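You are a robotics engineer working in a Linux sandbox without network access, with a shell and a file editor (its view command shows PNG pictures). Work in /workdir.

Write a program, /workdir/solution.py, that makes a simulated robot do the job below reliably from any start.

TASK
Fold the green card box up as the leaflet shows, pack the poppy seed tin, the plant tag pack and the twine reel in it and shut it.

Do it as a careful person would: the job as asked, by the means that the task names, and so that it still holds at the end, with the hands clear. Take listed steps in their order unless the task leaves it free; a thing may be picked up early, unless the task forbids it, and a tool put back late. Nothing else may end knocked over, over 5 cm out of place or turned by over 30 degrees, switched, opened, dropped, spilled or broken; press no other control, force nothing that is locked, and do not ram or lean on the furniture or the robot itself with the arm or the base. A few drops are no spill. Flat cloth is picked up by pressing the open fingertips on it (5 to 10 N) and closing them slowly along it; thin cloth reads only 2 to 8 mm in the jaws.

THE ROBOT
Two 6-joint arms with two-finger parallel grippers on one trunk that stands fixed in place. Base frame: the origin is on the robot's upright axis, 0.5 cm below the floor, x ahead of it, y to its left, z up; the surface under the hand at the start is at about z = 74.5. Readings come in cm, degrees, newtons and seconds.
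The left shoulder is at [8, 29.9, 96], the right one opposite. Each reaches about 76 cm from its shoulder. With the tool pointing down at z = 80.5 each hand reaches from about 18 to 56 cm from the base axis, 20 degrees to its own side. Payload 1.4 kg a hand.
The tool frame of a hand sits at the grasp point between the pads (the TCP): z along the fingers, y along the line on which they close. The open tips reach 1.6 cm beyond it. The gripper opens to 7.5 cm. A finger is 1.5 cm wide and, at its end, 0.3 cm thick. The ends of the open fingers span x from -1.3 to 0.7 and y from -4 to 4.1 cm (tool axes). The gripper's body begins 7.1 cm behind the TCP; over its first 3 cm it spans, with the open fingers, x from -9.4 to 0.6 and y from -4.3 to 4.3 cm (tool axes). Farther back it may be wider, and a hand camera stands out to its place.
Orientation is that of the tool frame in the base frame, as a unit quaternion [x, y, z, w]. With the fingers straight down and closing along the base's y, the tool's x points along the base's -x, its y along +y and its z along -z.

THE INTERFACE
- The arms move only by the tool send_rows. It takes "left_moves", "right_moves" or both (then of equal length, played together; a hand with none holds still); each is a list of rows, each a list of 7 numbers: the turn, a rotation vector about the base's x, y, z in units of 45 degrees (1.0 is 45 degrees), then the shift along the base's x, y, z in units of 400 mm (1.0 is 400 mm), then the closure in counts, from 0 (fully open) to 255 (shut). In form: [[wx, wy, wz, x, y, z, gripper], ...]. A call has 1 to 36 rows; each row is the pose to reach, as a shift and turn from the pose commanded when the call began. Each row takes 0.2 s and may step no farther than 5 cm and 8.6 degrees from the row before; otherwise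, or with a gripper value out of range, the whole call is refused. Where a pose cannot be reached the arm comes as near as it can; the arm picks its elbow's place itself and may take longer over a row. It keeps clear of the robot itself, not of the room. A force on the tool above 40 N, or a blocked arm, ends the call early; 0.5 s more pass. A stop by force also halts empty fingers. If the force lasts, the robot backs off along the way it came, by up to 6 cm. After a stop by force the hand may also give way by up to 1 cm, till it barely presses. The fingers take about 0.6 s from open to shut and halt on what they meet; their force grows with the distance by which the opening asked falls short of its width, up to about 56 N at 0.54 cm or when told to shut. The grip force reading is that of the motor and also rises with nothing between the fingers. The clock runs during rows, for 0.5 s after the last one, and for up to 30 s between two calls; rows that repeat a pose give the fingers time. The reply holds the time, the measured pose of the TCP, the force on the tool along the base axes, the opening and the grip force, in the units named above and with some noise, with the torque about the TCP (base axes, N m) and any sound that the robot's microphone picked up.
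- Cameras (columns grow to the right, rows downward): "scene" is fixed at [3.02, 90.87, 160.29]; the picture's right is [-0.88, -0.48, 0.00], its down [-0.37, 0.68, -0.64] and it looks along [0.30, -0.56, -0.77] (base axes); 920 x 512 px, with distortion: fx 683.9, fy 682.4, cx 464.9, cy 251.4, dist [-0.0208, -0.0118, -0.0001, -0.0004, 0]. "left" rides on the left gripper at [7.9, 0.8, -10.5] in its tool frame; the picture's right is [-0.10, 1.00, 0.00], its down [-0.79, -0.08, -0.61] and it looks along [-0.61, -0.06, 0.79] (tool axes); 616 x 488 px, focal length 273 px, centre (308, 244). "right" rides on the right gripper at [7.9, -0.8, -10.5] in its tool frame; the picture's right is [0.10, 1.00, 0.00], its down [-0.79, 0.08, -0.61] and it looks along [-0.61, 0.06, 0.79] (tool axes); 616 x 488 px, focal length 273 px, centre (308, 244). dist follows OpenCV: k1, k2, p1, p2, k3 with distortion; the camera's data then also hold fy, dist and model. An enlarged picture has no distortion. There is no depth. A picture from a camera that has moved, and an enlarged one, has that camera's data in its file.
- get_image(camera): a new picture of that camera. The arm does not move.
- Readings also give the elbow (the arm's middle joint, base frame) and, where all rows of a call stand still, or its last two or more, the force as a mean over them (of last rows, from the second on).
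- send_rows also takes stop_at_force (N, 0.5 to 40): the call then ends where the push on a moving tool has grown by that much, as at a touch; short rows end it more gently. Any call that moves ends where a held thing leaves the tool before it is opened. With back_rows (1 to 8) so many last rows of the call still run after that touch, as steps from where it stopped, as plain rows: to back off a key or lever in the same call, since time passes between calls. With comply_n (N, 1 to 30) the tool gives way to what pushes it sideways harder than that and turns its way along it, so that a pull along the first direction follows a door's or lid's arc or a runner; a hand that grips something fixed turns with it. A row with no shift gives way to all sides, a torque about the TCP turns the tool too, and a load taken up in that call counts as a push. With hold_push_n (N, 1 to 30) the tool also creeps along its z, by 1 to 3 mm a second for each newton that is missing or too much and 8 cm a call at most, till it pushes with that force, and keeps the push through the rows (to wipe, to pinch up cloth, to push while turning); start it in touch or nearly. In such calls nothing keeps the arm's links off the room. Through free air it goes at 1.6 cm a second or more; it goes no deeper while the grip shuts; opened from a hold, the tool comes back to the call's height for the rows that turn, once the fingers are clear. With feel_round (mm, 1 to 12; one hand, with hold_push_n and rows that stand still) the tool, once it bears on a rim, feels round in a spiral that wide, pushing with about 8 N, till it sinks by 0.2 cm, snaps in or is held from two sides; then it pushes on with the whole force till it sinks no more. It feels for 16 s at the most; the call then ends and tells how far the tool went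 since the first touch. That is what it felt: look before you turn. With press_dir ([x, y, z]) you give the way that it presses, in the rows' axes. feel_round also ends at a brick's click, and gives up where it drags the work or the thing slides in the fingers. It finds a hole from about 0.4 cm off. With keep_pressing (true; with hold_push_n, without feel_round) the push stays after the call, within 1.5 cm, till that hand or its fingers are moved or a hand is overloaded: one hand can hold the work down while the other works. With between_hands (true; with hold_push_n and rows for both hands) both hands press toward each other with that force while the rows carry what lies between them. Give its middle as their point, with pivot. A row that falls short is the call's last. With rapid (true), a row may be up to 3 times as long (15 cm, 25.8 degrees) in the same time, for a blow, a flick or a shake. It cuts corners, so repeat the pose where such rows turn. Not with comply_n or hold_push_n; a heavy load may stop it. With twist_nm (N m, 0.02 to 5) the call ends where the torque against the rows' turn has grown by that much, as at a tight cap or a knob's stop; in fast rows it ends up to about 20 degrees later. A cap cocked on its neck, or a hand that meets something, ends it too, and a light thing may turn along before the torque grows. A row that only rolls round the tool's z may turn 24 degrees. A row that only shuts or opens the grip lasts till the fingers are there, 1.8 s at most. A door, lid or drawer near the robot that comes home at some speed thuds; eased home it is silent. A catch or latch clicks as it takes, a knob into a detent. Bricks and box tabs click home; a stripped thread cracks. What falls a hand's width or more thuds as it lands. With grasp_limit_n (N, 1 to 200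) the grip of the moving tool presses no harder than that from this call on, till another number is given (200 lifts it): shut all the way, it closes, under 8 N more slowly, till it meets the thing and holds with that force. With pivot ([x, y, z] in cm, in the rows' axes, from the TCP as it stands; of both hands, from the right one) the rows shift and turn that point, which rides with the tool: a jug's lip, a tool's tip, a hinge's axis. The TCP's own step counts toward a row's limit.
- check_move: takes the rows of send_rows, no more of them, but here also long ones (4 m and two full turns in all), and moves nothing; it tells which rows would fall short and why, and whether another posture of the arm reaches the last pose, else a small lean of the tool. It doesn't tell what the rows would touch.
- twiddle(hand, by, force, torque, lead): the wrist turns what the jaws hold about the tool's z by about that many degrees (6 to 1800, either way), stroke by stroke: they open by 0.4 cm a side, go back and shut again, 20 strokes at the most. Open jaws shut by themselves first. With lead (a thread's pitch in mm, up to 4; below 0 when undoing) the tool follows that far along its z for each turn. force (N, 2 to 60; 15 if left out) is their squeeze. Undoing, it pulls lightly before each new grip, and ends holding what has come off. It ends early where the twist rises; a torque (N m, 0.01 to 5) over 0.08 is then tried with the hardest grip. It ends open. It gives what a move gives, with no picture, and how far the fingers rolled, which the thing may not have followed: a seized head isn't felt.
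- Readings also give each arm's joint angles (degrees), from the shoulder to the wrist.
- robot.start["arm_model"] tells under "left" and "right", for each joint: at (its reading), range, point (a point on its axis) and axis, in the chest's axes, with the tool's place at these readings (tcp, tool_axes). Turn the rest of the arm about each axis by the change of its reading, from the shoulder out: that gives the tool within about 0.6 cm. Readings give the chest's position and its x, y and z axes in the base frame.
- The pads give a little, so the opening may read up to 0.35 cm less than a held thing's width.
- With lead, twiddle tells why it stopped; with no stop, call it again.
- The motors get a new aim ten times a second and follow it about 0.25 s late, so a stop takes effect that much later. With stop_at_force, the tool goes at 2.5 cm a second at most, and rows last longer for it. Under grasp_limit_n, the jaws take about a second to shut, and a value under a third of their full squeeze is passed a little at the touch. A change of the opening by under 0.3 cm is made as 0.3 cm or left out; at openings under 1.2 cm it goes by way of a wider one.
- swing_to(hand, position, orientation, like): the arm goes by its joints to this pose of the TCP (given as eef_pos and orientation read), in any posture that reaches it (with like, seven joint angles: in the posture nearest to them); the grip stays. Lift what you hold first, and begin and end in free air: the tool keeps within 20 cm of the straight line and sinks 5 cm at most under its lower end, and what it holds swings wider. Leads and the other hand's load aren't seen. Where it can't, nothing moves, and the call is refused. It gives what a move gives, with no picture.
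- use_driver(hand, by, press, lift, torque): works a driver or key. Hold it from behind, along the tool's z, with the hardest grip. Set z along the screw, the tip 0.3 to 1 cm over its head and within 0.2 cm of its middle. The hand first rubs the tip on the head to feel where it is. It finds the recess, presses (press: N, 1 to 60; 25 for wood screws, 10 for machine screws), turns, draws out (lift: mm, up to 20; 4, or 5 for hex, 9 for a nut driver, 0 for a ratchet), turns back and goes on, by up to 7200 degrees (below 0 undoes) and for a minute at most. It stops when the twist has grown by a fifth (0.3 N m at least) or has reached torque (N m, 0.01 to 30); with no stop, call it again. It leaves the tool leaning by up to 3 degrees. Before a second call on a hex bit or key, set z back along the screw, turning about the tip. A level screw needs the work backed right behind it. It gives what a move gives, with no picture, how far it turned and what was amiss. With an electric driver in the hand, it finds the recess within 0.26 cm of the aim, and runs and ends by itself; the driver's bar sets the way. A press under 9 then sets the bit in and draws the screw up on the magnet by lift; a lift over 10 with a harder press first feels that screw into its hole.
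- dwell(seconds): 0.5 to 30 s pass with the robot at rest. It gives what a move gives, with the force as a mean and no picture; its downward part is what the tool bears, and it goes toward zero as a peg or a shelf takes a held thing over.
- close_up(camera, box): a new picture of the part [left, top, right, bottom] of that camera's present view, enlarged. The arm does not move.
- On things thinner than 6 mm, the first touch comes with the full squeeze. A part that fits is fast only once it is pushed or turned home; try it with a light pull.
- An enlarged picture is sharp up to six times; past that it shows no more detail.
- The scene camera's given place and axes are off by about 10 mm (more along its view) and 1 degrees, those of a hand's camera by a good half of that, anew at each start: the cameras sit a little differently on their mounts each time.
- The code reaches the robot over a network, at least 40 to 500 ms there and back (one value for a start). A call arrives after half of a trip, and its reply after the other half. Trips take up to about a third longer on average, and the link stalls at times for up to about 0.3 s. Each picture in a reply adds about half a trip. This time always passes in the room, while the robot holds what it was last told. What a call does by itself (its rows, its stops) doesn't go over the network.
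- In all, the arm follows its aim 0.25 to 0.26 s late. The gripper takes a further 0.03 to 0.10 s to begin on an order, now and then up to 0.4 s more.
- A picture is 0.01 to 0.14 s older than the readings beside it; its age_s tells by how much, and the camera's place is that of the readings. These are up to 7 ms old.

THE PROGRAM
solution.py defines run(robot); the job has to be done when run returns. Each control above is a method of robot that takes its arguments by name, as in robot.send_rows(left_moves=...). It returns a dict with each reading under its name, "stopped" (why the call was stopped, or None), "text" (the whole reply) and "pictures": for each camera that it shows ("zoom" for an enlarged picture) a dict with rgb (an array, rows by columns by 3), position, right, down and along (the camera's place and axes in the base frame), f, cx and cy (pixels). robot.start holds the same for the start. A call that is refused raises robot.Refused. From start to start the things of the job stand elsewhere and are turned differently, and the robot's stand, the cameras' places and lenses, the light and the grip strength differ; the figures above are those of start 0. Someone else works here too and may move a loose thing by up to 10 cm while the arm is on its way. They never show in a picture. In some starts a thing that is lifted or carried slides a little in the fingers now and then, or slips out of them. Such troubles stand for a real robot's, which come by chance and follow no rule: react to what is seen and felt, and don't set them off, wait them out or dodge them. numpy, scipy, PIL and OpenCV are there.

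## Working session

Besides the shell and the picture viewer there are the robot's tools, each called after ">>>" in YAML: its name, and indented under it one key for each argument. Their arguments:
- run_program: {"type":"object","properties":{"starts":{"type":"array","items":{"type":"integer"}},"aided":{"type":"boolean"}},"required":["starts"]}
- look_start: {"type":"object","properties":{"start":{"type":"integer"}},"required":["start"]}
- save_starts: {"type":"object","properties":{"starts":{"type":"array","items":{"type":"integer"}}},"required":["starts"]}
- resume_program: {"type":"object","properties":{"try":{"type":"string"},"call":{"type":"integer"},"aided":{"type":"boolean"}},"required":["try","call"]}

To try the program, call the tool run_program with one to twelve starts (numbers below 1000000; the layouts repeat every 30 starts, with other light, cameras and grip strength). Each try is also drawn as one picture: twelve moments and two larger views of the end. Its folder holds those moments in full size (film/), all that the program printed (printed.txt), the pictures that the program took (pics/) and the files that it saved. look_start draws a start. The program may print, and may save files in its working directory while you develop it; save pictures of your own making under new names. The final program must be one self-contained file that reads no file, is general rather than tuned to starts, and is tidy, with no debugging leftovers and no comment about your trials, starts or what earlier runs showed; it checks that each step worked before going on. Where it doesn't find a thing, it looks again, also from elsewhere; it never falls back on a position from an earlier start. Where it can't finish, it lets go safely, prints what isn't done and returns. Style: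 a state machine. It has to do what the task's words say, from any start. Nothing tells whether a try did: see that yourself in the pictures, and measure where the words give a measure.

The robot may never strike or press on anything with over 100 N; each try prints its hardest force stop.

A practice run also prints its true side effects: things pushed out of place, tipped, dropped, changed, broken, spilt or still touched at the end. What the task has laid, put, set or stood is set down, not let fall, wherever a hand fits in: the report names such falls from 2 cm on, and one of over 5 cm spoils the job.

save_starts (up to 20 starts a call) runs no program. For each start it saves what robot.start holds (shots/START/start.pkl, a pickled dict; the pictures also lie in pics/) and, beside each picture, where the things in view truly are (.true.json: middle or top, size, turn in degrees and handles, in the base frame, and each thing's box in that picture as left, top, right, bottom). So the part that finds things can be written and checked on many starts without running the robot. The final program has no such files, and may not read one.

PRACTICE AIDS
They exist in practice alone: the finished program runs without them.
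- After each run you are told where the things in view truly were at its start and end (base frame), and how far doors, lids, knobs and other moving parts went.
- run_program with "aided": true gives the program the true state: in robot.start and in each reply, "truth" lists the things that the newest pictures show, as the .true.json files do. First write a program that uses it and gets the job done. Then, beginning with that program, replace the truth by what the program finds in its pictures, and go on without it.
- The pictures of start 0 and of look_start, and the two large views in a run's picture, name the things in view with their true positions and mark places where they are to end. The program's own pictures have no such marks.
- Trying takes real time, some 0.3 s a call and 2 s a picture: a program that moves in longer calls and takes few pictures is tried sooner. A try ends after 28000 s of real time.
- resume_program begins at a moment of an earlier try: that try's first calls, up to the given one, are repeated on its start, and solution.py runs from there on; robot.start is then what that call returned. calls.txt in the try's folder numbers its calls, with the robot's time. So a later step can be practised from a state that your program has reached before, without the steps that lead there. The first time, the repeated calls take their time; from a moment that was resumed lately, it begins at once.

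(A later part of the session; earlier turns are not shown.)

```bash
cd /workdir; sed -n 400,700p dev/ops.py; cat dev/main.py
```

```text
        s.pinch(arm, ways[0], 2.5)
        arm.move(*ways, rest=1)
        s.box = boxes[-1]
        s.unpinch(arm, 2.5)
        s.look(arm)

    def fold_flap(s, arm, panel, spot, facing, last, lean, swivel, shift=0.0, sink=0.0):
        """Pinch a flap of the raised lid and turn it far over, while the box bears on the table and swivels along."""
        out, back, rest = np.cross(Z, [*PANELS[panel][2], 0]), s.box.angles["back"], 0.635 * (last - 11)
        first = max(30, s.box.angles[panel])

        def make(extra):
            grip = rot(Z, lean + math.copysign(extra, lean)) @ np.array([np.cross(out, facing * Z), facing * Z, -out]).T

            def way(th, t=0.0, sunk=0.0, z=0.0):
                box = s.box.moved(shift * t, swivel * t).but({"back": back - sunk}).but({"back": back, panel: th}, "back")
                return dict(p=box.on(panel, *spot, z), R=box.frame(panel)[0] @ grip, box=box)
            return ([way(th, z=-1.0) for th in np.linspace(90, first, 4)] + [way(first + (last - first) * t, t, sink * t) for t in np.linspace(0, 1, 26)]
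                    + [way(last + (rest - last) * t, 1, sink * (1 - t)) for t in np.linspace(0, 1, 12)])
        ways = s.within_reach(arm, make, 17)
        s.pinch(arm, ways[4], 7.0, ways[:4])
        arm.move(*[dict(w, force=-Z) for w in ways[4:30]])
        s.note("over", arm)
        s.bot.wait(15.0)
        arm.move(*ways[30:])
        s.box = ways[-1]["box"]
        s.unpinch(arm, 3.0, -arm.target()[1][:, 2])
        s.look(arm)

    def spot(s, name, places):
        """Look for one of the goods at these places, from several sides; whatever else shows is noted too."""
        for facing, lean, least in ((112, 20, 2.3), (140, 8, 2.3), (95, 30, 2.0)):
            for place in places:
                arm = s.left if place[1] > s.box.p[1] - 9 else s.right
                s.aside(s.other(arm))
                with contextlib.suppress(OutOfReach):
                    s.aim(arm, place, facing, lean, 38)
                found = find_goods(arm.view(), np.r_[place[:2], s.box.p[2] + GOODS_TOP], 20, least)
                s.goodnote(found)
                s.goods.update(found)
                if name in found:
                    return found[name]
        raise Trouble(f"the {name} is not to be seen")

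    def leeway(s, thing):
        """How far a thing keeps within the room that the shut lid's wings and flap leave in the box."""
        u, v, _ = ((footprint(thing) - s.box.p) @ s.box.R).T
        return min(u.min() + 5.3, 6.7 - u.max(), 8.9 - np.abs(v).max())

    def free_place(s, name, slot):
        """The thing as it would lie at the free place of the box that is nearest to its slot."""
        thing = s.goods[name]
        others = cKDTree(np.vstack([[0, 0, 0], *(footprint(s.goods[other]) for other in s.goods if other != name)]))
        options = []
        for turn in (None,) if thing.across is None else (0, 90):
            for du, dv in np.mgrid[-7:7.1:0.7, -11.2:11.3:0.7].reshape(2, -1).T:
                there = Thing(s.box.at(slot[0] + du, slot[1] + dv, GOODS_TOP), thing.width, None if turn is None else azimuth(s.box.R[:, 0]) + turn)
                if s.leeway(there) > 1:
                    room = min(others.query(footprint(there))[0].min(), 0.9)
                    options.append((room - 0.1 * math.hypot(du, dv) - 0.004 * (turn or 0), there))
        return max(options, key=lambda option: option[0])[1]

    def grips(s, name, there):
        """The arm, and its waypoints at the thing and at its place in the box, that keep the hand clearest of all else."""
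        obstacles = [footprint(s.goods[other]) - down * Z for other in s.goods if other != name for down in (0, 0.8, 1.6)]
        obstacles = cKDTree(np.vstack([s.rim, *obstacles, *(s.box.surface(panel) for panel in NAMES[1:])]))

        def best(arm, thing, lean, plays):
            """plays: by how much the fingers may open beyond the thing, and what room that is worth."""
            home, options = homeward(arm.name, thing.p), [(-9, None)]
            for yaw in home + np.arange(-80, 81, 10) if thing.across is None else (thing.across + 90, thing.across - 90):
                T = tool(yaw, lean, yaw)
                p = thing.p - (GOODS_TOP - 0.6) * Z + T[:, 2] * [1, 1, 0]
                if min(arm.margin(p + way, T) for way in (0, CARRY * Z, -7 * T[:, 2])) <= 4:
                    continue
                x, _, z = (p + HAND_HULL @ T.T).min(0)
                for play, worth in plays.items():
                    gap = min(7.5, thing.width + play)
                    hand = np.vstack([(FINGER[::4] + [0, gap / 2, 0]) * [1, f, 1] for f in (1, -1)] + [HAND_HULL])
                    room = min(obstacles.query(p + hand @ T.T)[0].min(), x - 16, z - s.box.p[2] - 2, worth)
                    options.append((room + 0.3 * heading(yaw) @ heading(110 * arm.side), dict(p=p, R=T, gap=gap)))
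            return max(options, key=lambda option: option[0])

        def merit(arm, lean, take, put):
            far_side = min(0, 5 + arm.side * s.goods[name].p[1])
            return min(take[0] - 0.4, put[0]) + 0.2 * (take[0] + put[0]) - 0.01 * lean + 0.1 * far_side
        plans = [(arm, lean, best(arm, s.goods[name], lean, {1.3: 0.7, 1.8: 0.95, 2.8: 1.5}), best(arm, there, lean, {1.3: 1.5})) for arm in (s.right, s.left) for lean in range(0, 46, 5)]
        arm, _, take, put = max(plans, key=lambda plan: merit(*plan))
        if min(take[0], put[0]) < 0:
            raise Trouble(f"no hand can get at the {name}")
        s.gripnote(arm, _, take, put)
        return arm, take[1], put[1]

    def approach(s, name, there):
        """Bring a hand over one of the goods and look from close by, following the thing if it has moved.

        Returns the arm and its waypoints at the thing and at its place in the box."""
        confirmed = None  # the thing, if a look from elsewhere finds it where the close one did not
        for _ in range(4):
            thing = s.goods[name]
            arm, take, put = s.grips(name, there)
            _, closing, along = take["R"].T
            s.park(s.other(arm), thing.p[1])
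            arm.move(*s.travel(arm, dict(take, p=take["p"] - 7 * along, gap=7.5)), rest=1)
            view = arm.view()
            now = find_goods(view, thing.p, 2, 1.3).get(name) or find_goods(view, thing.p, 12).get(name) or confirmed
            s.goodnote({name: now} if now else {})
            if now is None:
                now = s.spot(name, [thing.p])
                confirmed = now if np.linalg.norm(now.p - thing.p) < 1 else None
            elif np.linalg.norm(now.p - thing.p) < 2:
                shift = now.p - thing.p
                return arm, dict(take, p=take["p"] + (shift + closing * (shift @ closing)) / 2), put
            s.goods[name] = now
        raise Trouble(f"the {name} does not stay where it was seen")

    def pick_up(s, arm, name, take):
        """Grip one of the goods. The fingers feel for the tray's floor and close above it, so as not to drag it along."""
        thing, along = s.goods[name], take["R"][:, 2]
        arm.move(dict(take, p=take["p"] - 2.7 * along, n=3), rest=1)
        p = take["p"] + 0.7 * (arm.target()[0] - arm.tip()[0])
        arm.move(dict(p=p, n=4), dict(p=p - 0.6 * Z, force=-Z, n=3), rest=1)
        s.note("land", arm)
        floor = arm.tip()[0][2]
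        if floor - take["p"][2] > 1.1:
            raise Trouble(f"a finger has come down on the {name}")
        for rise in (0.15, 0.45, 0.8):
            if arm.tip()[0][2] < floor + 0.3:
                arm.move(dict(p=np.r_[p[:2], floor + rise], force=NO_FORCE, n=2), rest=1)
                s.note("rise", arm)
        arm.move(dict(gap=0, n=3), rest=4, grasp_limit_n=12)
        s.note("grip", arm)
        if abs(arm.opening() - thing.width) > 1:
            raise Trouble(f"the fingers have not got hold of the {name}")
        s.carrying = arm, dict(p=take["p"], R=take["R"])

    def put_down(s, arm, name, put):
        """Carry what the hand holds low round the raised lid and over the wall, and set it down."""
        p, width = arm.target()[0], arm.opening()
        u, v, _ = s.box.R.T @ (p - s.box.p)
        arm.move(dict(p=p + 3 * Z, n=4), dict(p=s.box.at(min(u, 2), np.clip(v, -17, 17), CARRY + 0.3), n=3), step=1.5)
        if arm.opening() > width - 1:
            arm.move(dict(p=put["p"] + CARRY * Z, R=put["R"]), dict(p=put["p"] + 2.9 * Z, n=3), rest=1, step=1.5)
            place = put["p"] + (arm.target()[0] - arm.tip()[0]) * [0.7, 0.7, 0]
        if arm.opening() < width - 1:
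            s.carrying = None
            raise Trouble(f"the {name} has slipped from the fingers")
        arm.move(dict(p=place + 0.7 * Z, n=2), dict(p=place - 0.3 * Z, force=-Z, n=4), rest=1)
        s.note("put", arm)
        if arm.tip()[0][2] - place[2] > 1.3 and arm.opening() > width - 1:
            raise Trouble(f"the {name} does not come down to the floor of the box")
        s.carrying = None
        arm.move(dict(gap=width + 0.9, force=NO_FORCE, n=3), rest=2)
        arm.move(dict(p=place + CARRY * Z, n=4), grasp_limit_n=200)

    def release(s):
        """Put back what is being carried, take the load off both hands, open them a little and draw them out."""
        s.bot.wait(0.5)
        for arm in s.bot.arms:
            if arm.stopped:
                arm.cmd = (*arm.measured(), arm.cmd[2])
            arm.settle()
            arm.restart()
        if s.carrying:
            (arm, take), s.carrying = s.carrying, None
            arm.move(dict(p=s.above(arm.tip()[0], CARRY)), dict(take, p=take["p"] + CARRY * Z), dict(take, n=6), rest=1)
        s.holder = None
        for arm in s.bot.arms:
            p, T = arm.tip()
            out = next((p + way for way in (2 * Z - 2 * T[:, 2], -2 * T[:, 2]) if p[2] < s.box.p[2] + 16 and arm.margin(p + way, T) > 2), p)
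            arm.move(dict(gap=min(7.5, arm.opening() + 1.2), n=4), dict(p=out, n=6), grasp_limit_n=12)
            arm.move(dict(), grasp_limit_n=200)

    def on_lid(s, arm, back, lid, inset=3.5, lean=0.0, gap=7.5, tuck=None):
        """The far finger on the lid, inset from its front edge; given tuck, the near finger bends the flap to that angle."""
        box, v = s.box.but({"back": back, "lid": lid, "tuck": tuck or s.box.angles["tuck"]}), 0.5 * arm.side
        axes, far = box.frame("lid")[0], box.on("lid", 23.71 - inset, v, -HALF)
        force = axes[:, 2] * 2.0
        if back + lid <= 90:
            far, force = box.on("lid", 23.71, v) + s.box.R @ [HALF, 0, -0.2 - inset], -s.box.R[:, 0] * back / 70
        elif lid > 60:
            ahead, down = np.interp(tuck or 0, [80, 110], [-0.7, 2]), np.interp(back + lid, [160, 167, 172], [0.3, 2, 5])
            axes, force = tool(0), s.box.R @ [ahead, 0, -down]
        if tuck:
            span = s.box.R.T @ (far - box.on("tuck", 27.0, v, -HALF))
            lean, gap = math.degrees(math.atan2(span[2], span[0])), np.linalg.norm(span)
        T = rot(s.box.R[:, 0], np.interp(back + lid, [40, 80], [-15, 0]) * arm.side) @ s.T(arm, 90, lean, 180)
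        return dict(p=far - T[:, 1] * arm.side * gap / 2, R=T, gap=gap, box=box, axes=axes, force=force)

    def lid_contact(s, arm):
        """The lid's angle and the far finger's inset, as the place of that finger tells them."""
        p, T = arm.tip()
        u, _, z = s.box.R.T @ (p + T[:, 1] * arm.side * arm.opening() / 2 - s.box.at(6.66, 0, 4.71))
        return math.degrees(math.atan2(-u, z)), float(np.clip(12.34 - math.hypot(u, z), 2.5, 4.5))

    def hold_front_wall(s, arm):
        """Press on the end of the front wall's top, where the lid's flap passes by."""
        p = s.box.at(-6.4, arm.side * 8.2, 5.1)
        arm.move(*s.travel(arm, dict(p=p + 1.5 * Z, R=s.T(arm, 180, 55, 100), gap=0)), rest=1)
        arm.move(dict(p=p + (arm.target()[0] - arm.tip()[0]) * [0.7, 0.7, 0], force=-2 * Z, n=3), dict(force=-13 * Z, n=3), rest=1)
        s.holder = arm
        s.note("hold", arm)
        if np.linalg.norm(arm.tip()[0] - p) > 1.2:
            raise Trouble("the fingers have slipped off the front wall")

    def bring_lid_over(s, arm):
        """Push the back wall up and the lid three quarters of the way down."""
        back, lid = s.box.angles["back"], max(0, s.box.angles["lid"])
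        states = [(b, lid) for b in np.arange(min(back, 89), 90, 5.0) if b + lid < 152]
        states += [(90, th) for th in np.linspace(lid, 62, 2 + int(abs(62 - lid) / 3.5))]

        def way(back, lid, extra):
            lean = np.interp(back + lid, [30, 70], [extra / 2, 0])
            inset = 6.5 * math.tan(math.radians(min(back + lid, 60))) - 7.5 * math.sin(math.radians(lean)) - 0.9
            return s.on_lid(arm, back, lid, np.clip(inset, 0.5, np.interp(back + lid, [45, 85], [2.5, 3.5])), lean)
        ways = s.within_reach(arm, lambda extra: [way(*state, extra) for state in states])
        arm.move(*s.travel(arm, dict(ways[0], p=ways[0]["p"] + s.box.R[:, 0] * 1.5, force=NO_FORCE)))
        s.note("hook", arm)
        s.follow(arm, ways, 2, 4)
        s.note("up %.0f %.1f" % s.lid_contact(arm), arm)
        if not s.rather(ways[-1]["box"]):
            raise Trouble("the finger has lost the lid")
        s.box = ways[-1]["box"]

    def rather(s, box):
        """Whether the hands' cameras show this box rather than the one last seen."""
        views = [arm.view() for arm in s.bot.arms]
        return mismatch(box, views) < mismatch(s.box, views)

    def tuck_in(s, arm):
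        """Bend the flap in between the fingers and lead it down behind the front wall; if it catches, lift it again."""
        near = [s.on_lid(arm, 90, 62, lean=9 * t, gap=7.5 - 1.3 * t) for t in np.linspace(0, 1, 6)]
        bend = [s.on_lid(arm, 90 - 5 * t, 62 + 5 * t, tuck=80 + 40 * t) for t in np.linspace(0, 1, 12)]
        down = [s.on_lid(arm, 85, lid, tuck=120) for lid in np.linspace(70, 81, 9)]
        arm.move(dict(), grasp_limit_n=12)
        s.follow(arm, near + bend, 3, 3)
        s.note("bend", arm)
        s.follow(arm, down, 2, 3, (0, 0, 1))
        s.note("down", arm)
        if arm.tip()[0][2] - arm.target()[0][2] > 1.2:
            arm.move(*(near + bend + down)[::-1])
            raise Trouble("the flap does not go in behind the front wall")

    def leave_front_wall(s, arm):
        p, T = arm.target()
        s.holder, forward = None, -s.box.R[:, 0]
        arm.move(dict(force=NO_FORCE, n=2), dict(p=p + 0.4 * Z), dict(p=p + 0.5 * Z + forward - T[:, 2], n=2), dict(p=p + Z + 1.5 * forward - 8 * T[:, 2]))
        s.note("off", arm)

    def free_flap(s, arm):
        """Draw the near finger out from between the flap and the wall while the far one keeps the lid down."""
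        lean, gap = math.degrees(math.acos(-arm.target()[1][2, 2])), arm.gap
        arm.move(*[s.on_lid(arm, 86, 82 + 4 * t, lean=lean - (lean + 5) * t, gap=gap + (4.4 - gap) * min(1, 2 * t)) for t in np.linspace(0, 1, 10)], grasp_limit_n=200)
        s.note("level", arm)
        s.follow(arm, [s.on_lid(arm, 87, 86 + 3 * t, lean=-5, gap=4.4 + 3.1 * t) for t in np.linspace(0, 1, 6)], 2, 6, (0, 0, 1))
        s.note("open %.0f %.1f" % s.lid_contact(arm), arm)
        if s.lid_contact(arm)[0] < 79:
            raise Trouble("the flap has not stayed behind the front wall")
        s.box = s.box.but({"back": 87, "lid": 90, "tuck": 88, "bear+": 89, "bear-": 89})

    def press_lid(s, arm):
        """Press the lid home and keep it there while its creases settle."""
        ways = [s.on_lid(arm, 89, th, 3.0, lean=-5) for th in np.linspace(75, 93, 10)]
        if np.linalg.norm(arm.tip()[0] - ways[-1]["p"]) > 4:
            arm.move(*s.travel(arm, dict(ways[0], force=NO_FORCE)), *ways[:7])
        arm.move(*ways[7:], dict(force=-13 * Z, n=4))
        s.bot.wait(10.0)
        s.note("home", arm)
        arm.move(*[dict(w, force=NO_FORCE) for w in ways[::-1]])
        s.note("out", arm)
        s.box = s.box.but({"back": 88, "lid": 93, "tuck": 86})

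def run(robot):
    job = Job(Bot(robot))
    state, visits = job.find_blank, collections.Counter()
    while state and visits[state] < MOST_VISITS[state.__name__]:
        visits[state] += 1
        try:
            state = state()
        except (Trouble, ValueError, IndexError) as trouble:
            print(f"{state.__name__}: {trouble}")
            if state != job.recover:
                job.interrupted = state.__name__
            state = job.recover
    if state:
        job.give_up()
```

```bash
cd /workdir; cat dev/aid.py | cut -c1-220; cat mk.py | cut -c1-200
```

```text
import pickle, builtins, time
TRUE = {'left side': 'side+', 'right side': 'side-', 'left front ear': 'fear+', 'right front ear': 'fear-', 'left back ear': 'bear+', 'right back ear': 'bear-', 'front wall': 'front', 'wall top': 'top', 'inner wall': 'in
LOG = []; SEEN = {}; SAVES = {}; LOOKS = []; DRY = False
def print(*a):
    if not DRY:
        with open('notes.txt', 'a') as f: builtins.print(*a, file=f)
    if a and a[0] in ('END',): builtins.print(*a)
def truth_box(truth):
    T = {t['name']: t for t in truth}
    if 'green card box' not in T: return None
    ref = {'left side': (0, 9.66), 'right side': (0, -9.66), 'front wall': (-6.66, 0), 'back wall': (6.66, 0)}
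    A = [(0, 0)]; B = [T['green card box']['centre']]
    for k, v in ref.items():
        if 'green card box ' + k in T: A.append(v); B.append(T['green card box ' + k]['pivot'])
    A = np.array(A, float); B = np.array(B); a = A - A.mean(0); b = B[:, :2] - B[:, :2].mean(0)
    yaw = math.atan2((a[:, 0] * b[:, 1] - a[:, 1] * b[:, 0]).sum(), (a * b).sum()) if len(A) > 2 else math.radians(T['green card box']['yaw'] + 90)
    z = (B[:, 2].mean() + np.mean(T['green card box']['foot_top_z'])) / 2
    return Box(rotv(Z * yaw), np.r_[B[:, :2].mean(0) - rotv(Z * yaw)[:2, :2] @ A.mean(0), z], {**dict.fromkeys(PANELS, 0.), **{TRUE[t['name'][15:]]: t['now'] for t in truth if t['name'][15:] in TRUE}})
class DevBot(Bot):
    n = 0; truth = []; tag = ''; npic = 0
    def call(s, name, **args):
        r = Bot.call(s, name, **args); s.n += 1
        if name == 'check_move':
            if 'short' in r['text'] and SEEN.get('chk') != s.n - 1: print('CHECK', s.n, r['text'][:130])
            SEEN['chk'] = s.n
            return r
        if r.get('truth'): s.truth = list({**{t['name']: t for t in s.truth}, **{t['name']: t for t in r['truth']}}.values())
        s.npic += name == 'get_image'
        LOG.append((s.n, name, s.tag, {k: v for k, v in r.items() if k != 'pictures'}, {c: {a: b for a, b in p.items() if a != 'rgb'} for c, p in (r.get('pictures') or {}).items()} if name == 'get_image' else {},
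                    {a.name: dict(q=joints_of(r, a.name) if a.name + '_joint angles' in r else a.q(), aim=a.aim, off=a.off, mount=a.mount, gap=a.gap) for a in s.arms}))
        extra = [l for l in r.get('text', '').split('\n') if l and 'joints allow' not in l and not l.startswith(('time_s', 'left_', 'right_', 'chest', 'stops so far'))]
        if extra and name in ('send_rows', 'dwell'): print('TEXT', s.n, str(extra).replace('; the commanded pose is now the measured one', '').replace('the held thing left the tool', 'left'))
        return r
    def angles(s):
        return {TRUE.get(t['name'][15:], t['name']): t['now'] for t in s.truth if 'now' in t}
class Dev(Moves):
    shift = (np.eye(3), np.zeros(3))
    def note(s, tag, arm):
        if DRY: return
        p = s.box.R.T @ (arm.tip()[0] - s.box.p); e = s.box.R.T @ (arm.tip()[0] - arm.target()[0]); r = s.bot.last
        b = [t for t in s.bot.truth if t['name'] == 'green card box']
        now = {k: round(v) for k, v in s.bot.angles().items()}
        if b: now['box'] = (*b[0]['centre'][:2], b[0]['yaw'] + 90, b[0]['tilt'])
        ch = ['%s %s' % kv for kv in now.items() if SEEN.get(kv[0], 0) != kv[1]]; SEEN.update(now)
        print(s.bot.n, tag, arm.name[0], p.round(1), 'e', e.round(1), 'F', np.round(r[arm.name + '_ft_force']).astype(int), 'g', r[arm.name + '_opening'], *ch)
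        if BREAK and BREAK.rstrip('!') == tag and 'broke' not in SEEN:
            SEEN['broke'] = 1
            if BREAK == tag: raise Trouble('staged')
            f = s.holder.force.copy(); s.holder.move(dict(force=-46 * Z, n=2), dict(), dict(force=f, n=1), dict(n=2))
    def calnote(s, misfit):
        t = truth_box(s.bot.truth)
        if t: s.shift = s.box.R @ t.R.T, s.box.p - t.p
        print('CAL', round(misfit, 2), s.shift[1].round(2), round(azimuth(s.shift[0][:, 0]), 1), [np.r_[a.off, a.mount].round(1) for a in s.bot.arms])
    def see(s, views, pose, shapes):
        if DRY:
            s.box = s.box.but({k: 14 for sh in shapes for k in sh if 'side' in k and not s.box.angles[k]}); return True
        prior = s.box
        box, share = locate_box(views, s.box, pose, (0.3, 0.15) if s.calibrated else (3, 0.7), shapes)
        t = truth_box(s.bot.truth); msg = ''; loose = {k for sh in shapes for k in sh}
        if t:
            t = Box(s.shift[0] @ t.R, t.p + s.shift[1], t.angles)
            msg = 'err %s %.1f %s' % ((box.p - t.p)[:2].round(1), azimuth((box.R @ t.R.T)[:, 0]), ' '.join('%s %.0f/%.0f' % (k, box.angles[k], t.angles[k]) for k in NAMES if k in loose or abs(box.angles[k] - t.angles[k])
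        LOOKS.append(dict(tag=s.bot.tag, npic=s.bot.npic, cams=[(v.R, v.p, v.f) for v in views], prior=vars(prior), true=t and vars(t), pose=pose, loose=shapes, cal=s.calibrated))
        print(s.bot.n, 'LOOK', len(LOOKS) - 1, '%.2f' % share, box.p[:2].round(1), round(azimuth(box.R[:, 0])), msg or ' '.join('%s %.0f' % (k, box.angles[k]) for k in NAMES if k in loose or abs(box.angles[k] - prior.ang
        if CHEAT and s.calibrated:
            s.box = Box(t.R, np.r_[t.p[:2], s.box.p[2]], {k: (v or .01) if box.angles[k] else 0. for k, v in t.angles.items()}); return True
        if share > .45: s.box = box
        return share > .45
    def rather(s, box):
        if DRY: return True
        views = [arm.view() for arm in s.bot.arms]
        m = [[round(mismatch(b, [v])) for v in views] for b in (box, s.box)]; print('RATHER', m)
        return sum(m[0]) < sum(m[1])
    def put_down(s, arm, name, put):
        if SLIP and SEEN.setdefault('slip' + name, 0) == 0:
            SEEN['slip' + name] = 1; t = SLIP[list(SLOTS).index(name)]; p = arm.target()[0]; u, v, _ = s.box.R.T @ (p - s.box.p)
            rows = arm.plan([dict(p=p + 3 * Z, n=4), dict(p=s.box.at(min(u, 2), np.clip(v, -17, 17), CARRY + 0.3), n=3), dict(p=put["p"] + CARRY * Z, R=put["R"])], 1.5)
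            k = next((i for i, r in enumerate(rows) if i > 4 and (s.box.R.T @ (arm.tip(r[0])[0] - s.box.p))[1] > t), len(rows) - 1)
            s.bot.play({arm: rows[:k + 1]}); arm.move(dict(gap=7.5), rest=4); s.note('SLIP', arm); arm.move(dict(gap=0), dict(p=put["p"] + CARRY * Z, R=put["R"]), rest=3); s.carrying = None
            raise Trouble('slipped')
        Moves.put_down(s, arm, name, put)
    def goodnote(s, found):
        T = {t['name']: t for t in s.bot.truth}
        if not DRY: print(s.bot.n, 'GOODS', np.round(SCORES, 1), *['%s %s%s' % (n[-4:], (s.box.R.T @ (g.p - s.box.p))[:2].round(1), ' e%s' % (g.p - T[n]['centre'] - s.shift[1])[:2].round(1) if n in T else '') for n, g in
    def gripnote(s, arm, lean, take, put):
        print('GRIP', arm.name, lean, *['%.1f yaw %.0f' % (w[0], azimuth(w[1]['R'][:, 0])) for w in (take, put)], (s.box.R.T @ (put[1]['p'] - s.box.p)).round(1))
    def traynote(s):
        if s.bot.truth: print('TRAY', round(s.tray_y, 1), round(s.true_tray(), 1))
    def true_thing(s, name):
        t = [t for t in s.bot.truth if t['name'] == name]
        t = t[0] if t else dict(centre=[{'t': 57, 'po': 41, 'pl': 49}[name[:1 + (name[0] == 'p')]], s.tray_y, 0], size=[3.5 if 'tag' in name else 5] * 2, yaw=-90, foot_top_z=[s.box.p[2] + .25, 0])
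        return np.r_[t['centre'][:2], t['foot_top_z'][0]] + s.shift[1], min(t['size'][:2]), t['yaw'] + 90 if 'tag' in name else None
    def true_tray(s):
        P = np.array([s.true_thing(n)[0][:2] for n in SLOTS]); return np.polyval(np.polyfit(*P.T, 1), P[:, 0].mean() + np.array([-13, 13])).max()
    def save(s, name, k):
        st = dict(name=name, n=s.bot.n, clicks=s.bot.clicks, box=s.box and vars(s.box), holder=s.holder and s.holder.name, extra={k: v for k, v in vars(s).items() if k not in ('bot', 'box', 'holder', 'left', 'right', 'go
                  arms={a.name: {k: v for k, v in vars(a).items() if k != 'bot'} for a in s.bot.arms}, truth=s.bot.truth, last={k: v for k, v in s.bot.last.items() if k != 'pictures'})
        SAVES[name + (str(k) if k > 1 else '')] = pickle.dumps(st); s.bot.tag = name; print('==', name, k, s.bot.n, 't', s.bot.last.get('time_s'))
    def load(s, st):
        s.box = Box(**st['box']); s.bot.n = st['n']; s.bot.clicks = st['clicks']; s.bot.truth = st['truth']; vars(s).update(st['extra']); s.goods = {k: Thing(*v) for k, v in st['goods'].items()}; s.carrying = st['carryin
        for a in s.bot.arms: vars(a).update(st['arms'][a.name])
        if not len(s.rim) and TIN in s.goods: s.rim = tray_rim(s.goods[TIN].p, s.goods[REEL].p)
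def run(robot):
    np.set_printoptions(suppress=True, linewidth=200)
    if RESUME:
        st = pickle.loads(bytes.fromhex(RESUME)); robot.start = {**st['last'], **robot.start}
        s = Job(DevBot(robot)); s.load(st); state = getattr(s, st['name'])
    else:
        s = Job(DevBot(robot)); s.bot.truth = robot.start.get('truth', []); state = s.find_blank
    if DRY: state = DRY(s)
    tries = {}
    try:
        while state:
            name = state.__name__; tries[name] = tries.get(name, 0) + 1
            s.save(name, tries[name])
            if name == UNTIL: break
            if tries[name] > MOST_VISITS[name]: print('FAIL', name); s.give_up(); break
            try:
                state = state()
            except (Trouble, ValueError, IndexError) as e:
                if DRY: raise
                print('FAIL', name, s.bot.n, repr(e)[:200])
                if name != 'recover': s.interrupted = name
                state = s.recover
        print('END', {k: v for k, v in tries.items() if v > 2 or k == 'recover'}, name)
    finally:
        if not DRY:
            for n, d in (('log', LOG), ('saves', SAVES), ('looks', LOOKS)): pickle.dump(d, open(n + '.pkl', 'wb'))
"""mk.py [until] [run step]: builds solution.py for practice"""
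import os,sys,glob,pickle
until=sys.argv[1] if len(sys.argv)>1 else 'fin'; res=''
if len(sys.argv)>3:
    d=sorted(glob.glob('runs/'+sys.argv[2]+'*'))[0]; b=pickle.load(open(d+'/saves.pkl','rb'))[sys.argv[3]]; res=b.hex(); print('try',d.split('/')[-1],'call',pickle.loads(b)['n'])
src=''.join(open('dev/%s.py'%n).read()+'\n' for n in open('dev/order.txt').read().split())
open('solution.py','w').write(src+'\nUNTIL=%r\nRESUME=%r\nCHEAT=%r\nSLIP=%s\nBREAK=%r\n'%(until,res,bool(os.environ.get('CHEAT')),os.environ.get('SLIP'),os.environ.get('BREAK')))
compile(src,'solution.py','exec')
```

>>> resume_program:
  try: "102_start112"
  call: 312
  aided: true

```text
start 112: the program ran to its end; ended at 508 s after 63 calls; force stops 1, the hardest at 49 N; side effects: none; picture: runs/105_start112/film.png
truly, at the start (base frame, cm): green card box middle [42.4, 11.8, 74.7], turned -115.0 degrees; poppy seed tin middle [26.2, -16.3, 76.0], turned -92.0 degrees; green card box inside top [42.5, 11.7, 74.9], turned -115.0 degrees; plant tag pack middle [35.3, -16.5, 75.9], turned -88.0 degrees; twine reel middle [44.4, -16.8, 76.0], turned -92.0 degrees; green card box right front ear middle [28.9, 4.9, 74.7], turned to -0.0 degrees (shut 90.0, open 0.0); green card box front wall middle [34.2, 15.7, 74.7], turned to -0.0 degrees (shut 90.0, open 0.0); green card box right side middle [37.2, 0.9, 74.7], turned to 0.0 degrees (shut 90.0, open 0.0); green card box wall top middle [31.8, 16.8, 74.7], turned to -0.0 degrees (shut 90.0, open 0.0); goods tray middle [35.3, -16.5, 75.2], turned -92.0 degrees; green card box inner wall middle [29.4, 17.9, 74.7], turned to 0.0 degrees (shut 90.0, open 0.0); green card box right back ear middle [45.4, -2.9, 74.7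], turned to 0.0 degrees (shut 90.0, open 0.0); green card box back wall middle [50.5, 8.0, 74.7], turned to -0.0 degrees (shut 90.0, open 0.0); green card box left front ear middle [39.2, 26.6, 74.7], turned to -0.0 degrees (shut 90.0, open 0.0); green card box left side middle [47.5, 22.7, 74.7], turned to 0.0 degrees (shut 90.0, open 0.0); green card box right lid wing middle [53.8, -5.7, 74.7], turned to 0.0 degrees (shut 90.0, open 0.0)
truly, at the end (base frame, cm): green card box middle [44.8, 4.6, 74.7], turned -91.0 degrees; poppy seed tin middle [26.2, -16.3, 76.0], turned -92.0 degrees; green card box inside top [45.0, 4.6, 74.9], turned -91.0 degrees; plant tag pack middle [35.3, -16.5, 75.9], turned -88.0 degrees; twine reel middle [44.4, -16.8, 76.0], turned -92.0 degrees; goods tray middle [35.3, -16.5, 75.2], turned -92.0 degrees; green card box right side middle [44.7, -5.0, 77.1], turned to 90.0 degrees (shut 90.0, open 0.0); green card box wall top middle [38.4, 4.7, 79.5], turned to 88.3 degrees (shut 90.0, open 0.0); green card box right front ear middle [38.4, -2.1, 77.1], turned to 89.6 degrees (shut 90.0, open 0.0); green card box left side middle [44.9, 14.3, 77.1], turned to 89.9 degrees (shut 90.0, open 0.0); green card box right back ear middle [53.7, -5.2, 77.1], turned to -0.7 degrees (shut 90.0, open 0.0); green card box front wall middle [38.1, 4.7, 77.1], turned to 89.4 degrees (shut 90.0, open 0.0); green card box left back ear middle [53.9, 14.1, 77.1], turned to 0.9 degrees (shut 90.0, open 0.0); green card box right lid wing middle [62.5, -6.5, 74.7], turned to 0.0 degrees (shut 90.0, open 0.0); green card box back wall middle [53.8, 4.5, 74.7], turned to 0.0 degrees (shut 90.0, open 0.0); green card box lid middle [62.3, 4.4, 74.7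], turned to -0.0 degrees (shut 90.0, open 0.0)
truly, parts that move: green card box right front ear turns from 90 (shut) to 0 (open) degrees: -0 at the start, -0 to 103.3 on the way, 89.6 at the end; green card box front wall turns from 90 (shut) to 0 (open) degrees: -0 at the start, -0 to 90.6 on the way, 89.4 at the end; green card box right side turns from 90 (shut) to 0 (open) degrees: 0 at the start, 0 to 90 on the way, 90 at the end; green card box wall top turns from 90 (shut) to 0 (open) degrees: -0 at the start, -0 to 98.2 on the way, 88.3 at the end; green card box inner wall turns from 90 (shut) to 0 (open) degrees: 0 at the start, 0 to 110.8 on the way, 90.8 at the end; green card box right back ear turns from 90 (shut) to 0 (open) degrees: 0 at the start, -0.7 to 0 on the way, -0.7 at the end; green card box back wall turns from 90 (shut) to 0 (open) degrees: -0 at the start, -0 to -0 on the way, 0 at the end; green card box left front ear turns from 90 (shut) to 0 (open) degrees: -0 at the start, -0 to 90.1 on the way, 89.6 at the end
END {} left_back_ear
```

```bash
cd /workdir; cut -c1-260 runs/105_start112/notes.txt; echo; cut -c1-260 runs/104_start112/notes.txt | head -70
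```

```text
== front_wall 1 312 t 426.9
324 clamp l [3.7 7.  0.4] e [-0.8 -0.2 -0.4] F [ 1  4 23] g 5.37 fear- 84 front 76 side- 70 top 7 inner 6 bear- -1 fear+ 89 side+ 92 bear+ 4 box (44.7, 4.7, -1.0, 0)
330 bent r [-6.  -5.5  5.4] e [-0.7 -0.2  0.1] F [-2 -1  8] g 4.92 fear- 102 front 90 side- 85 top 67 inner 23 fear+ 90 box (44.8, 4.7, 0.0, 0)
TEXT 332 ['stopped in row 3 (left hand): the force on the tool passed its limit at 49 N (the readings are from after the stop)']
338 roll r [-5.5 -5.5  2.3] e [-0.  -0.2  0.3] F [-3 -3 10] g 2.74 fear- 90 side- 90 top 98 inner 46 side+ 90 bear+ 1
340 low r [-5.9 -5.5  0.9] e [-0.4 -0.2 -1.1] F [2 1 8] g 2.74 inner 58
342 squeeze r [-6.5 -5.5  0.9] e [-0.2 -0.2  0.3] F [ 0 -2 14] g 0.85 top 69 inner 111
TEXT 346 ['heard: click, click']
346 stroke r [-7.2 -5.8 -0.1] e [-0.9 -0.5 -0.4] F [ 0 -2 22] g 0.93 top 80 inner 100
358 press r [-3.8 -2.7  3. ] e [-0.1  0.2 -0.2] F [ 3  2 12] g 0.0 inner 99 box (44.8, 4.6, -1.0, 0)
360 press r [-4.3 -2.8  2.4] e [-0.6  0.1 -0.8] F [ 5  1 17] g 0.0 front 89 top 86 inner 94
375 LOOK 0 0.88 [43.6  3.7] -2 err [-0.3 -0.4] -0.4 front 89/89 top 49/88 inner 126/91
== front_wall 2 375 t 506.9
== left_back_ear 1 375 t 506.9
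END {} left_back_ear

== front_wall 1 312 t 426.9
324 clamp l [4.1 6.8 0.3] e [-0.4 -0.4 -0.4] F [ 1  4 24] g 5.51 fear- 84 front 76 side- 70 top 7 inner 6 bear- -1 fear+ 89 side+ 92 bear+ 4 box (44.7, 4.7, -1.0, 0)
330 bent r [-6.  -5.5  5.3] e [-0.7 -0.2  0.1] F [-2 -1  9] g 4.92 fear- 102 front 90 side- 85 top 67 inner 23 fear+ 90 box (44.8, 4.7, 0.0, 0)
FAIL front_wall 330 Trouble('staged')
== recover 1 330 t 449.9
347 LOOK 0 0.91 [47.6  3.1] 7 err [-0.1 -0.3] -0.1 fear- 65/81 front 51/50 top 46/41 inner 4/11
== front_wall 2 347 t 471.1
351 pinch l [ 0.3 -9.9  2.6] e [0.3 0.1 0.1] F [ 0 -2  7] g 0.52 fear- 89 front 49 side- 92 top 41 inner 11 fear+ 79 side+ 81 bear+ 1 box (48.7, 4.0, 8.0, 0)
361 LOOK 1 0.88 [44.5  4.7] -2 err [-0.2 -0.2] 0.2 fear- 65/80 front 50/48 top 43/41 inner 6/11
373 clamp l [3.5 6.8 0.4] e [-1.  -0.4 -0.4] F [ 0  3 24] g 5.7 fear- 80 front 48 side- 82 fear+ 89 side+ 92 bear+ 2 box (45.6, 5.4, 0.0, 0)
379 bent r [-6.7 -5.3  5.4] e [-1.4 -0.   0.1] F [-2  0  4] g 4.92 front 53 side- 81 top 53 inner 12 box (45.6, 5.4, -1.0, 0)
383 roll r [-10.1  -5.8   1.1] e [-4.6 -0.5 -0.9] F [-5  2  6] g 2.63 fear- 48 front 6 side- 80 top 78 inner 16 fear+ 69 side+ 84 box (45.6, 5.4, 0.0, 0)
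385 low r [-10.3  -5.8   0.7] e [-4.9 -0.5 -1.3] F [-4  1 11] g 2.63 fear- 45 front 2 top 82
387 squeeze r [-10.4  -5.6   0.8] e [-4.1 -0.3  0.2] F [ 0  0 14] g 2.11 fear- 44 side- 79 top 93 inner 3 box (45.6, 5.3, -1.0, 0)
391 stroke r [-11.   -5.8   0.3] e [-4.7 -0.5 -0. ] F [-2  1 26] g 2.22 fear- 42 front 0 top 84 inner 12
399 stroke r [-10.9  -5.7   0.2] e [-4.6 -0.4 -0.1] F [-4 -1 27] g 2.15 fear- 43 side- 76 top 85 box (45.7, 5.3, -1.0, 0)
TEXT 405 ['stopped in row 6 (right hand): left']
415 press r [-6.1 -4.6  0.9] e [-2.4 -1.7 -2.3] F [-1  2  8] g 0.26 fear- 52 side- 68 top 45 inner 14 side+ 81 bear+ 1 box (51.7, 5.5, 1.0, 0)
417 press r [-6.5 -4.7  0.5] e [-2.8 -1.8 -2.8] F [ 0  3 18] g 0.22 top 43 inner 15
419 press r [-7.1 -4.6 -0.2] e [-3.4 -1.7 -3.4] F [ 3  4 23] g 0.22 top 40 inner 19
TEXT 426 ['stopped in row 4 (left hand): the force on the tool passed its limit at 40 N (the readings are from after the stop)']
436 LOOK 2 0.86 [49.5  1.6] 7 err [-0.2 -0.4] -0.2 fear- 81/63 front 20/21 top 41/34 inner 3/9
== front_wall 3 436 t 592.5
440 pinch l [  0.3 -11.2   3.2] e [ 0.3 -0.5  0.9] F [1 0 8] g 0.74 fear- 64 front -1 side- 93 top 34 inner 9 side+ 69 box (51.4, 1.4, 6.0, 0)
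FAIL front_wall 440 Trouble('the fingers have not got hold of the card')
== recover 2 440 t 606.3
457 LOOK 3 0.88 [50.1  1.1] 4 err [-0.2 -0.3] 0.0 fear- 82/63 front 12/12 top 34/34 inner 7/9
== front_wall 4 457 t 626.7
461 pinch l [  0.1 -10.1   3.1] e [ 0.1 -0.1  0.6] F [ 2 -2  7] g 0.7 fear- 62 front -3 side- 94 top 33 back 1 box (51.5, 1.9, 4.0, 1)
FAIL front_wall 461 Trouble('the fingers have not got hold of the card')
== recover 3 461 t 643.4
478 LOOK 4 0.88 [50.3  1.8] 2 err [-0.2 -0.3] -0.1 fear- 78/62 front 11/10 top 33/33 inner 8/9
== front_wall 5 478 t 663.7
482 pinch l [-0.  -9.9  3. ] e [-0.   0.1  0.5] F [0 1 6] g 0.26 fear- 61 front -15 side- 99 back 2 box (51.4, 2.5, 2.0, 3)
492 LOOK 5 0.88 [44.6  4.5] -1 err [-0.2 -0.2] 0.0 fear- 71/60 front 1/-1 top 33/33 inner 7/9
504 clamp l [3.8 6.8 0.3] e [-0.7 -0.4 -0.4] F [ 0  4 24] g 5.33 fear- 63 front 32 side- 73 top 52 inner 12 back 0 fear+ 88 side+ 92 bear+ 3 box (45.8, 5.1, 0.0, 0)
510 bent r [-6.5 -5.4  5.1] e [-1.3 -0.1 -0.2] F [-1  1  4] g 4.92 fear- 68 front 3 side- 74 top 99 inner 19 fear+ 89
514 roll r [-5.2 -5.7  1.6] e [ 0.2 -0.4 -0.4] F [ 0 -1  7] g 2.74 fear- 100 front 0 top 150 fear+ 101 side+ 82 bear+ 2 box (45.7, 5.1, 0.0, 0)
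516 low r [-5.5 -5.6  1.1] e [-0.  -0.3 -0.9] F [3 1 9] g 2.7 fear- 107 top 155 fear+ 109
518 squeeze r [-6.6 -5.2  1. ] e [-0.3  0.1  0.4] F [ 0  0 12] g 0.26 fear- 91 side- 75 top 127 inner 52 fear+ 92
522 stroke r [-7.2 -5.5  0.3] e [-0.9 -0.2  0. ] F [ 0  1 21] g 0.3 side- 77 inner 55
530 stroke r [-6.9 -5.6  0.4] e [-0.6 -0.3  0.1] F [-1 -2 24] g 0.3 side- 79 top 135 inner 47 fear+ 90 side+ 80
544 press r [-6.  -3.8  0.5] e [-2.3 -0.9 -2.7] F [1 0 4] g 0.0 fear- 63 side- 77 top 136 inner 46 fear+ 69 side+ 77 bear+ 1 box (45.9, 5.0, 0.0, 0)
546 press r [-6.4 -3.7  0.1] e [-2.7 -0.8 -3.1] F [ 4  3 11] g 0.0 front 1
548 press r [-7.  -3.7 -0.4] e [-3.3 -0.8 -3.6] F [ 5  3 21] g 0.0 fear- 64 front 3
561 LOOK 6 0.80 [44.8  4.2] -1 err [-0.2 -0.2] -0.1 fear+ 87/69 fear- 78/64 front 3/4 top 81/136 inner 104/46
== front_wall 6 561 t 780.0
569 clamp l [3.7 7.3 0.3] e [-0.8  0.1 -0.5] F [ 1  4 23] g 6.07 fear- 76 front 0 side- 75 top 138 inner 44 fear+ 67 side+ 82 bear+ 5 box (45.8, 5.0, 0.0, 0)
571 bent r [-2.9 -5.   4.2] e [ 0.2  0.3 -0.2] F [ 1  1 -2] g 7.47 fear- 88 top 139 inner 43
575 roll r [-5.5 -6.7  0.8] e [-0.  -1.4 -1.2] F [1 0 6] g 2.7 fear- 90 side- 76 fear+ 68 side+ 79 bear+ 2
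577 low r [-5.7 -6.7  0.7] e [-0.2 -1.4 -1.3] F [ 3  0 11] g 2.66
579 squeeze r [-6.7 -6.6  0.7] e [-0.4 -1.3  0.1] F [ 0 -4 13] g 0.22 fear- 92 top 140 inner 42 side+ 80
583 stroke r [-7.1 -6.8  0.2] e [-0.8 -1.5 -0.1] F [ 2 -4 26] g 0.3 fear- 93 side- 77 inner 41
591 stroke r [-7.1 -6.   0.2] e [-0.8 -0.7 -0.1] F [-1 -1 24] g 0.3 fear- 92 side- 80
605 press r [-5.7 -4.   0.4] e [-2.  -1.2 -2.8] F [1 1 4] g 0.0 fear- 57 side- 76 fear+ 67 side+ 77 bear+ 1 box (45.9, 5.0, 0.0, 0)
607 press r [-6.3 -4.2 -0.1] e [-2.5 -1.3 -3.3] F [ 4  3 13] g 0.0
609 press r [-6.6 -4.  -0.4] e [-2.9 -1.2 -3.6] F [ 6  4 19] g 0.0
622 LOOK 7 0.79 [44.9  4.1] -1 err [-0.1 -0.3] -0.2 fear+ 87/67 fear- 83/57 front -0/0 top 145/140 inner 34/41
== front_wall 7 622 t 864.0
630 clamp l [3.9 7.  0.2] e [-0.6 -0.2 -0.5] F [ 2  4 23] g 6.44 fear- 77 side- 75 side+ 83 bear+ 6 box (45.9, 4.9, 0.0, 0)
632 bent r [-3.2 -5.2  4.4] e [-0.   0.1 -0. ] F [-1  0 -2] g 7.51 fear- 87 side- 74 top 141
636 roll r [-5.6 -6.6  0.8] e [-0.1 -1.3 -1.2] F [0 0 5] g 2.74 fear- 90 side- 79 side+ 82
638 low r [-5.8 -6.6  0.7] e [-0.3 -1.3 -1.4] F [ 3 -1 11] g 2.7 inner 40
640 squeeze r [-6.7 -6.5  0.7] e [-0.4 -1.2  0.1] F [ 0 -4 12] g 0.22 fear- 92 top 142 inner 39
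644 stroke r [-7.2 -6.7  0.2] e [-0.9 -1.4 -0.1] F [ 0 -3 26] g 0.3 top 143
652 stroke r [-7.2 -6.1  0.2] e [-0.9 -0.8 -0.1] F [-1 -2 25] g 0.3 side- 82 inner 38
TEXT 662 ['stopped in row 1 (left hand): the force on the tool passed its limit at 40 N (the readings are from after the stop)']
668 press r [-5.4 -3.7  1. ] e [-1.7 -0.8 -2.2] F [ 1 -1  8] g 0.0 fear- 59 side- 81 top 142 inner 39 side+ 77 bear+ 1 box (46.1, 4.9, 0.0, 0)
670 press r [-6.5 -4.   0.3] e [-2.8 -1.1 -2.9] F [ 3  2 14] g 0.0 fear- 52 inner 40
672 press r [-7.1 -4.  -0.3] e [-3.4 -1.1 -3.5] F [ 6  4 22] g 0.0 fear- 53 front 4 side- 75 top 141 inner 41
```

```bash
cd /workdir; cat tr.py | cut -c1-250; cat dev/model.py | head -60 | cut -c1-220
```

```text
"""tr.py RUN_startN arm from to: tip path in the box frame"""
import sys,pickle,glob
for n in 'base kin model'.split(): exec(open('dev/%s.py'%n).read())
np.set_printoptions(suppress=True,linewidth=200)
TIP=np.array([.15,0,1.55])
d=sorted(glob.glob('runs/'+sys.argv[1]))[-1]; h={'l':'left','r':'right'}[sys.argv[2]]; a,b=map(int,sys.argv[3:5])
S=sorted([pickle.loads(x) for x in pickle.load(open(d+'/saves.pkl','rb')).values()],key=lambda s:s['n'])
box=Box(**[s for s in S if s['n']<=a and s['box']][-1]['box'])
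import re
for l in open(d+'/notes.txt'):
    m=re.match(r'(\d+) LOOK \d+ ([\d.]+) \[ *(\S+) +(\S+?) *\] (\S+)',l)
    if m and int(m[1])<=a and float(m[2])>.45: box=Box(rot(Z,float(m[5])),np.array([float(m[3]),float(m[4]),box.p[2]]))
def tip(q):
    p,T=fk(h,q); return box.R.T@(p+T@TIP-box.p)
for n,name,tag,r,_,A in pickle.load(open(d+'/log.pkl','rb')):
    if a<=n<=b and name=='send_rows':
        A=A[h]; p=tip(A['q']+A['off']); print(n,p.round(1),'e',(p-tip(A['aim']+A['off'])).round(1),'F',np.round(r[h+'_ft_force']).astype(int),'g',r[h+'_opening'],'dq',(A['q']-A['aim']).round(1) if len(sys.argv)>5 else '',r['stopped'] or '')
# ---------------------------------------------------------------- the box
# Its frame: u from the front wall toward the lid, v to the left, z up. "+" marks a left panel and "-" a right one;
# "fear" and "bear" are the front and back ears, "tuck" is the lid's flap.

HALF = 0.15  # half the card's thickness


def mirror(poly):
    """An outline's image on the other side of the blank."""
    return [(u, -v) for u, v in poly][::-1]


def both(half):
    """A whole outline from its left half."""
    return half + mirror(half)


SIDE_WALL = [(6.32, 9.66), (6.32, 14.39), (-6.32, 14.39), (-6.32, 9.66)]
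FRONT_EAR = [(-6.32, 10.01), (-6.32, 14.19), (-10.25, 14.19), (-12.23, 13.17), (-12.23, 10.01)]
BACK_EAR = [(11.7, 10.01), (11.7, 13.22), (9.7, 14.2), (6.32, 14.2), (6.32, 10.01)]
INNER_WALL = both([(-12.04, 9.35), (-16.41, 9.07), (-16.41, 7.04), (-16.71, 6.89), (-16.71, 3.74), (-16.41, 3.57)])
WING = [(22.97, 9.24), (21.44, 13.17), (16.25, 13.17), (14.83, 12.49), (13.57, 11.71), (12.65, 10.87), (12.14, 10.01), (11.96, 9.24)]
# name: parent, a point of the crease, its axis, outline (counter-clockwise, in the flat blank)
PANELS = {
    "base": (None, None, None, both([(6.66, 9.66), (-6.66, 9.66)])),
    "side+": ("base", (0, 9.66), (1, 0), SIDE_WALL),
    "side-": ("base", (0, -9.66), (-1, 0), mirror(SIDE_WALL)),
    "fear+": ("side+", (-6.32, 0), (0, 1), FRONT_EAR),
    "fear-": ("side-", (-6.32, 0), (0, 1), mirror(FRONT_EAR)),
    "bear+": ("side+", (6.32, 0), (0, -1), BACK_EAR),
    "bear-": ("side-", (6.32, 0), (0, -1), mirror(BACK_EAR)),
    "front": ("base", (-6.66, 0), (0, 1), both([(-6.66, 9.8), (-11.36, 9.8)])),
    "top": ("front", (-11.36, 0), (0, 1), both([(-11.36, 9.38), (-12.04, 9.35)])),
    "inner": ("top", (-12.04, 0), (0, 1), INNER_WALL),
    "back": ("base", (6.66, 0), (0, -1), both([(11.37, 9.66), (6.66, 9.66)])),
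    "lid": ("back", (11.37, 0), (0, -1), both([(23.71, 9.24), (11.37, 9.24)])),
    "wing+": ("lid", (0, 9.24), (1, 0), WING),
    "wing-": ("lid", (0, -9.24), (-1, 0), mirror(WING)),
    "tuck": ("lid", (23.71, 0), (0, -1), both([(27.53, 7.61), (23.71, 8.75)])),
}
NAMES = list(PANELS)


def chain(name):
    """The creases between a panel and the base."""
    return [name] + chain(PANELS[name][0]) if PANELS[name][0] else []


HANGS_ON = np.array([[crease in chain(name) for crease in NAMES] for name in NAMES])


class Box:
    """Pose of the base panel and the angle of every crease."""

    def __init__(self, R, p, angles=None):
        self.R, self.p = R, p
        self.angles = dict(angles or dict.fromkeys(PANELS, 0.0))

    def but(self, angles, keep="base"):
        """The box with some creases at other angles while one panel keeps its place."""
```

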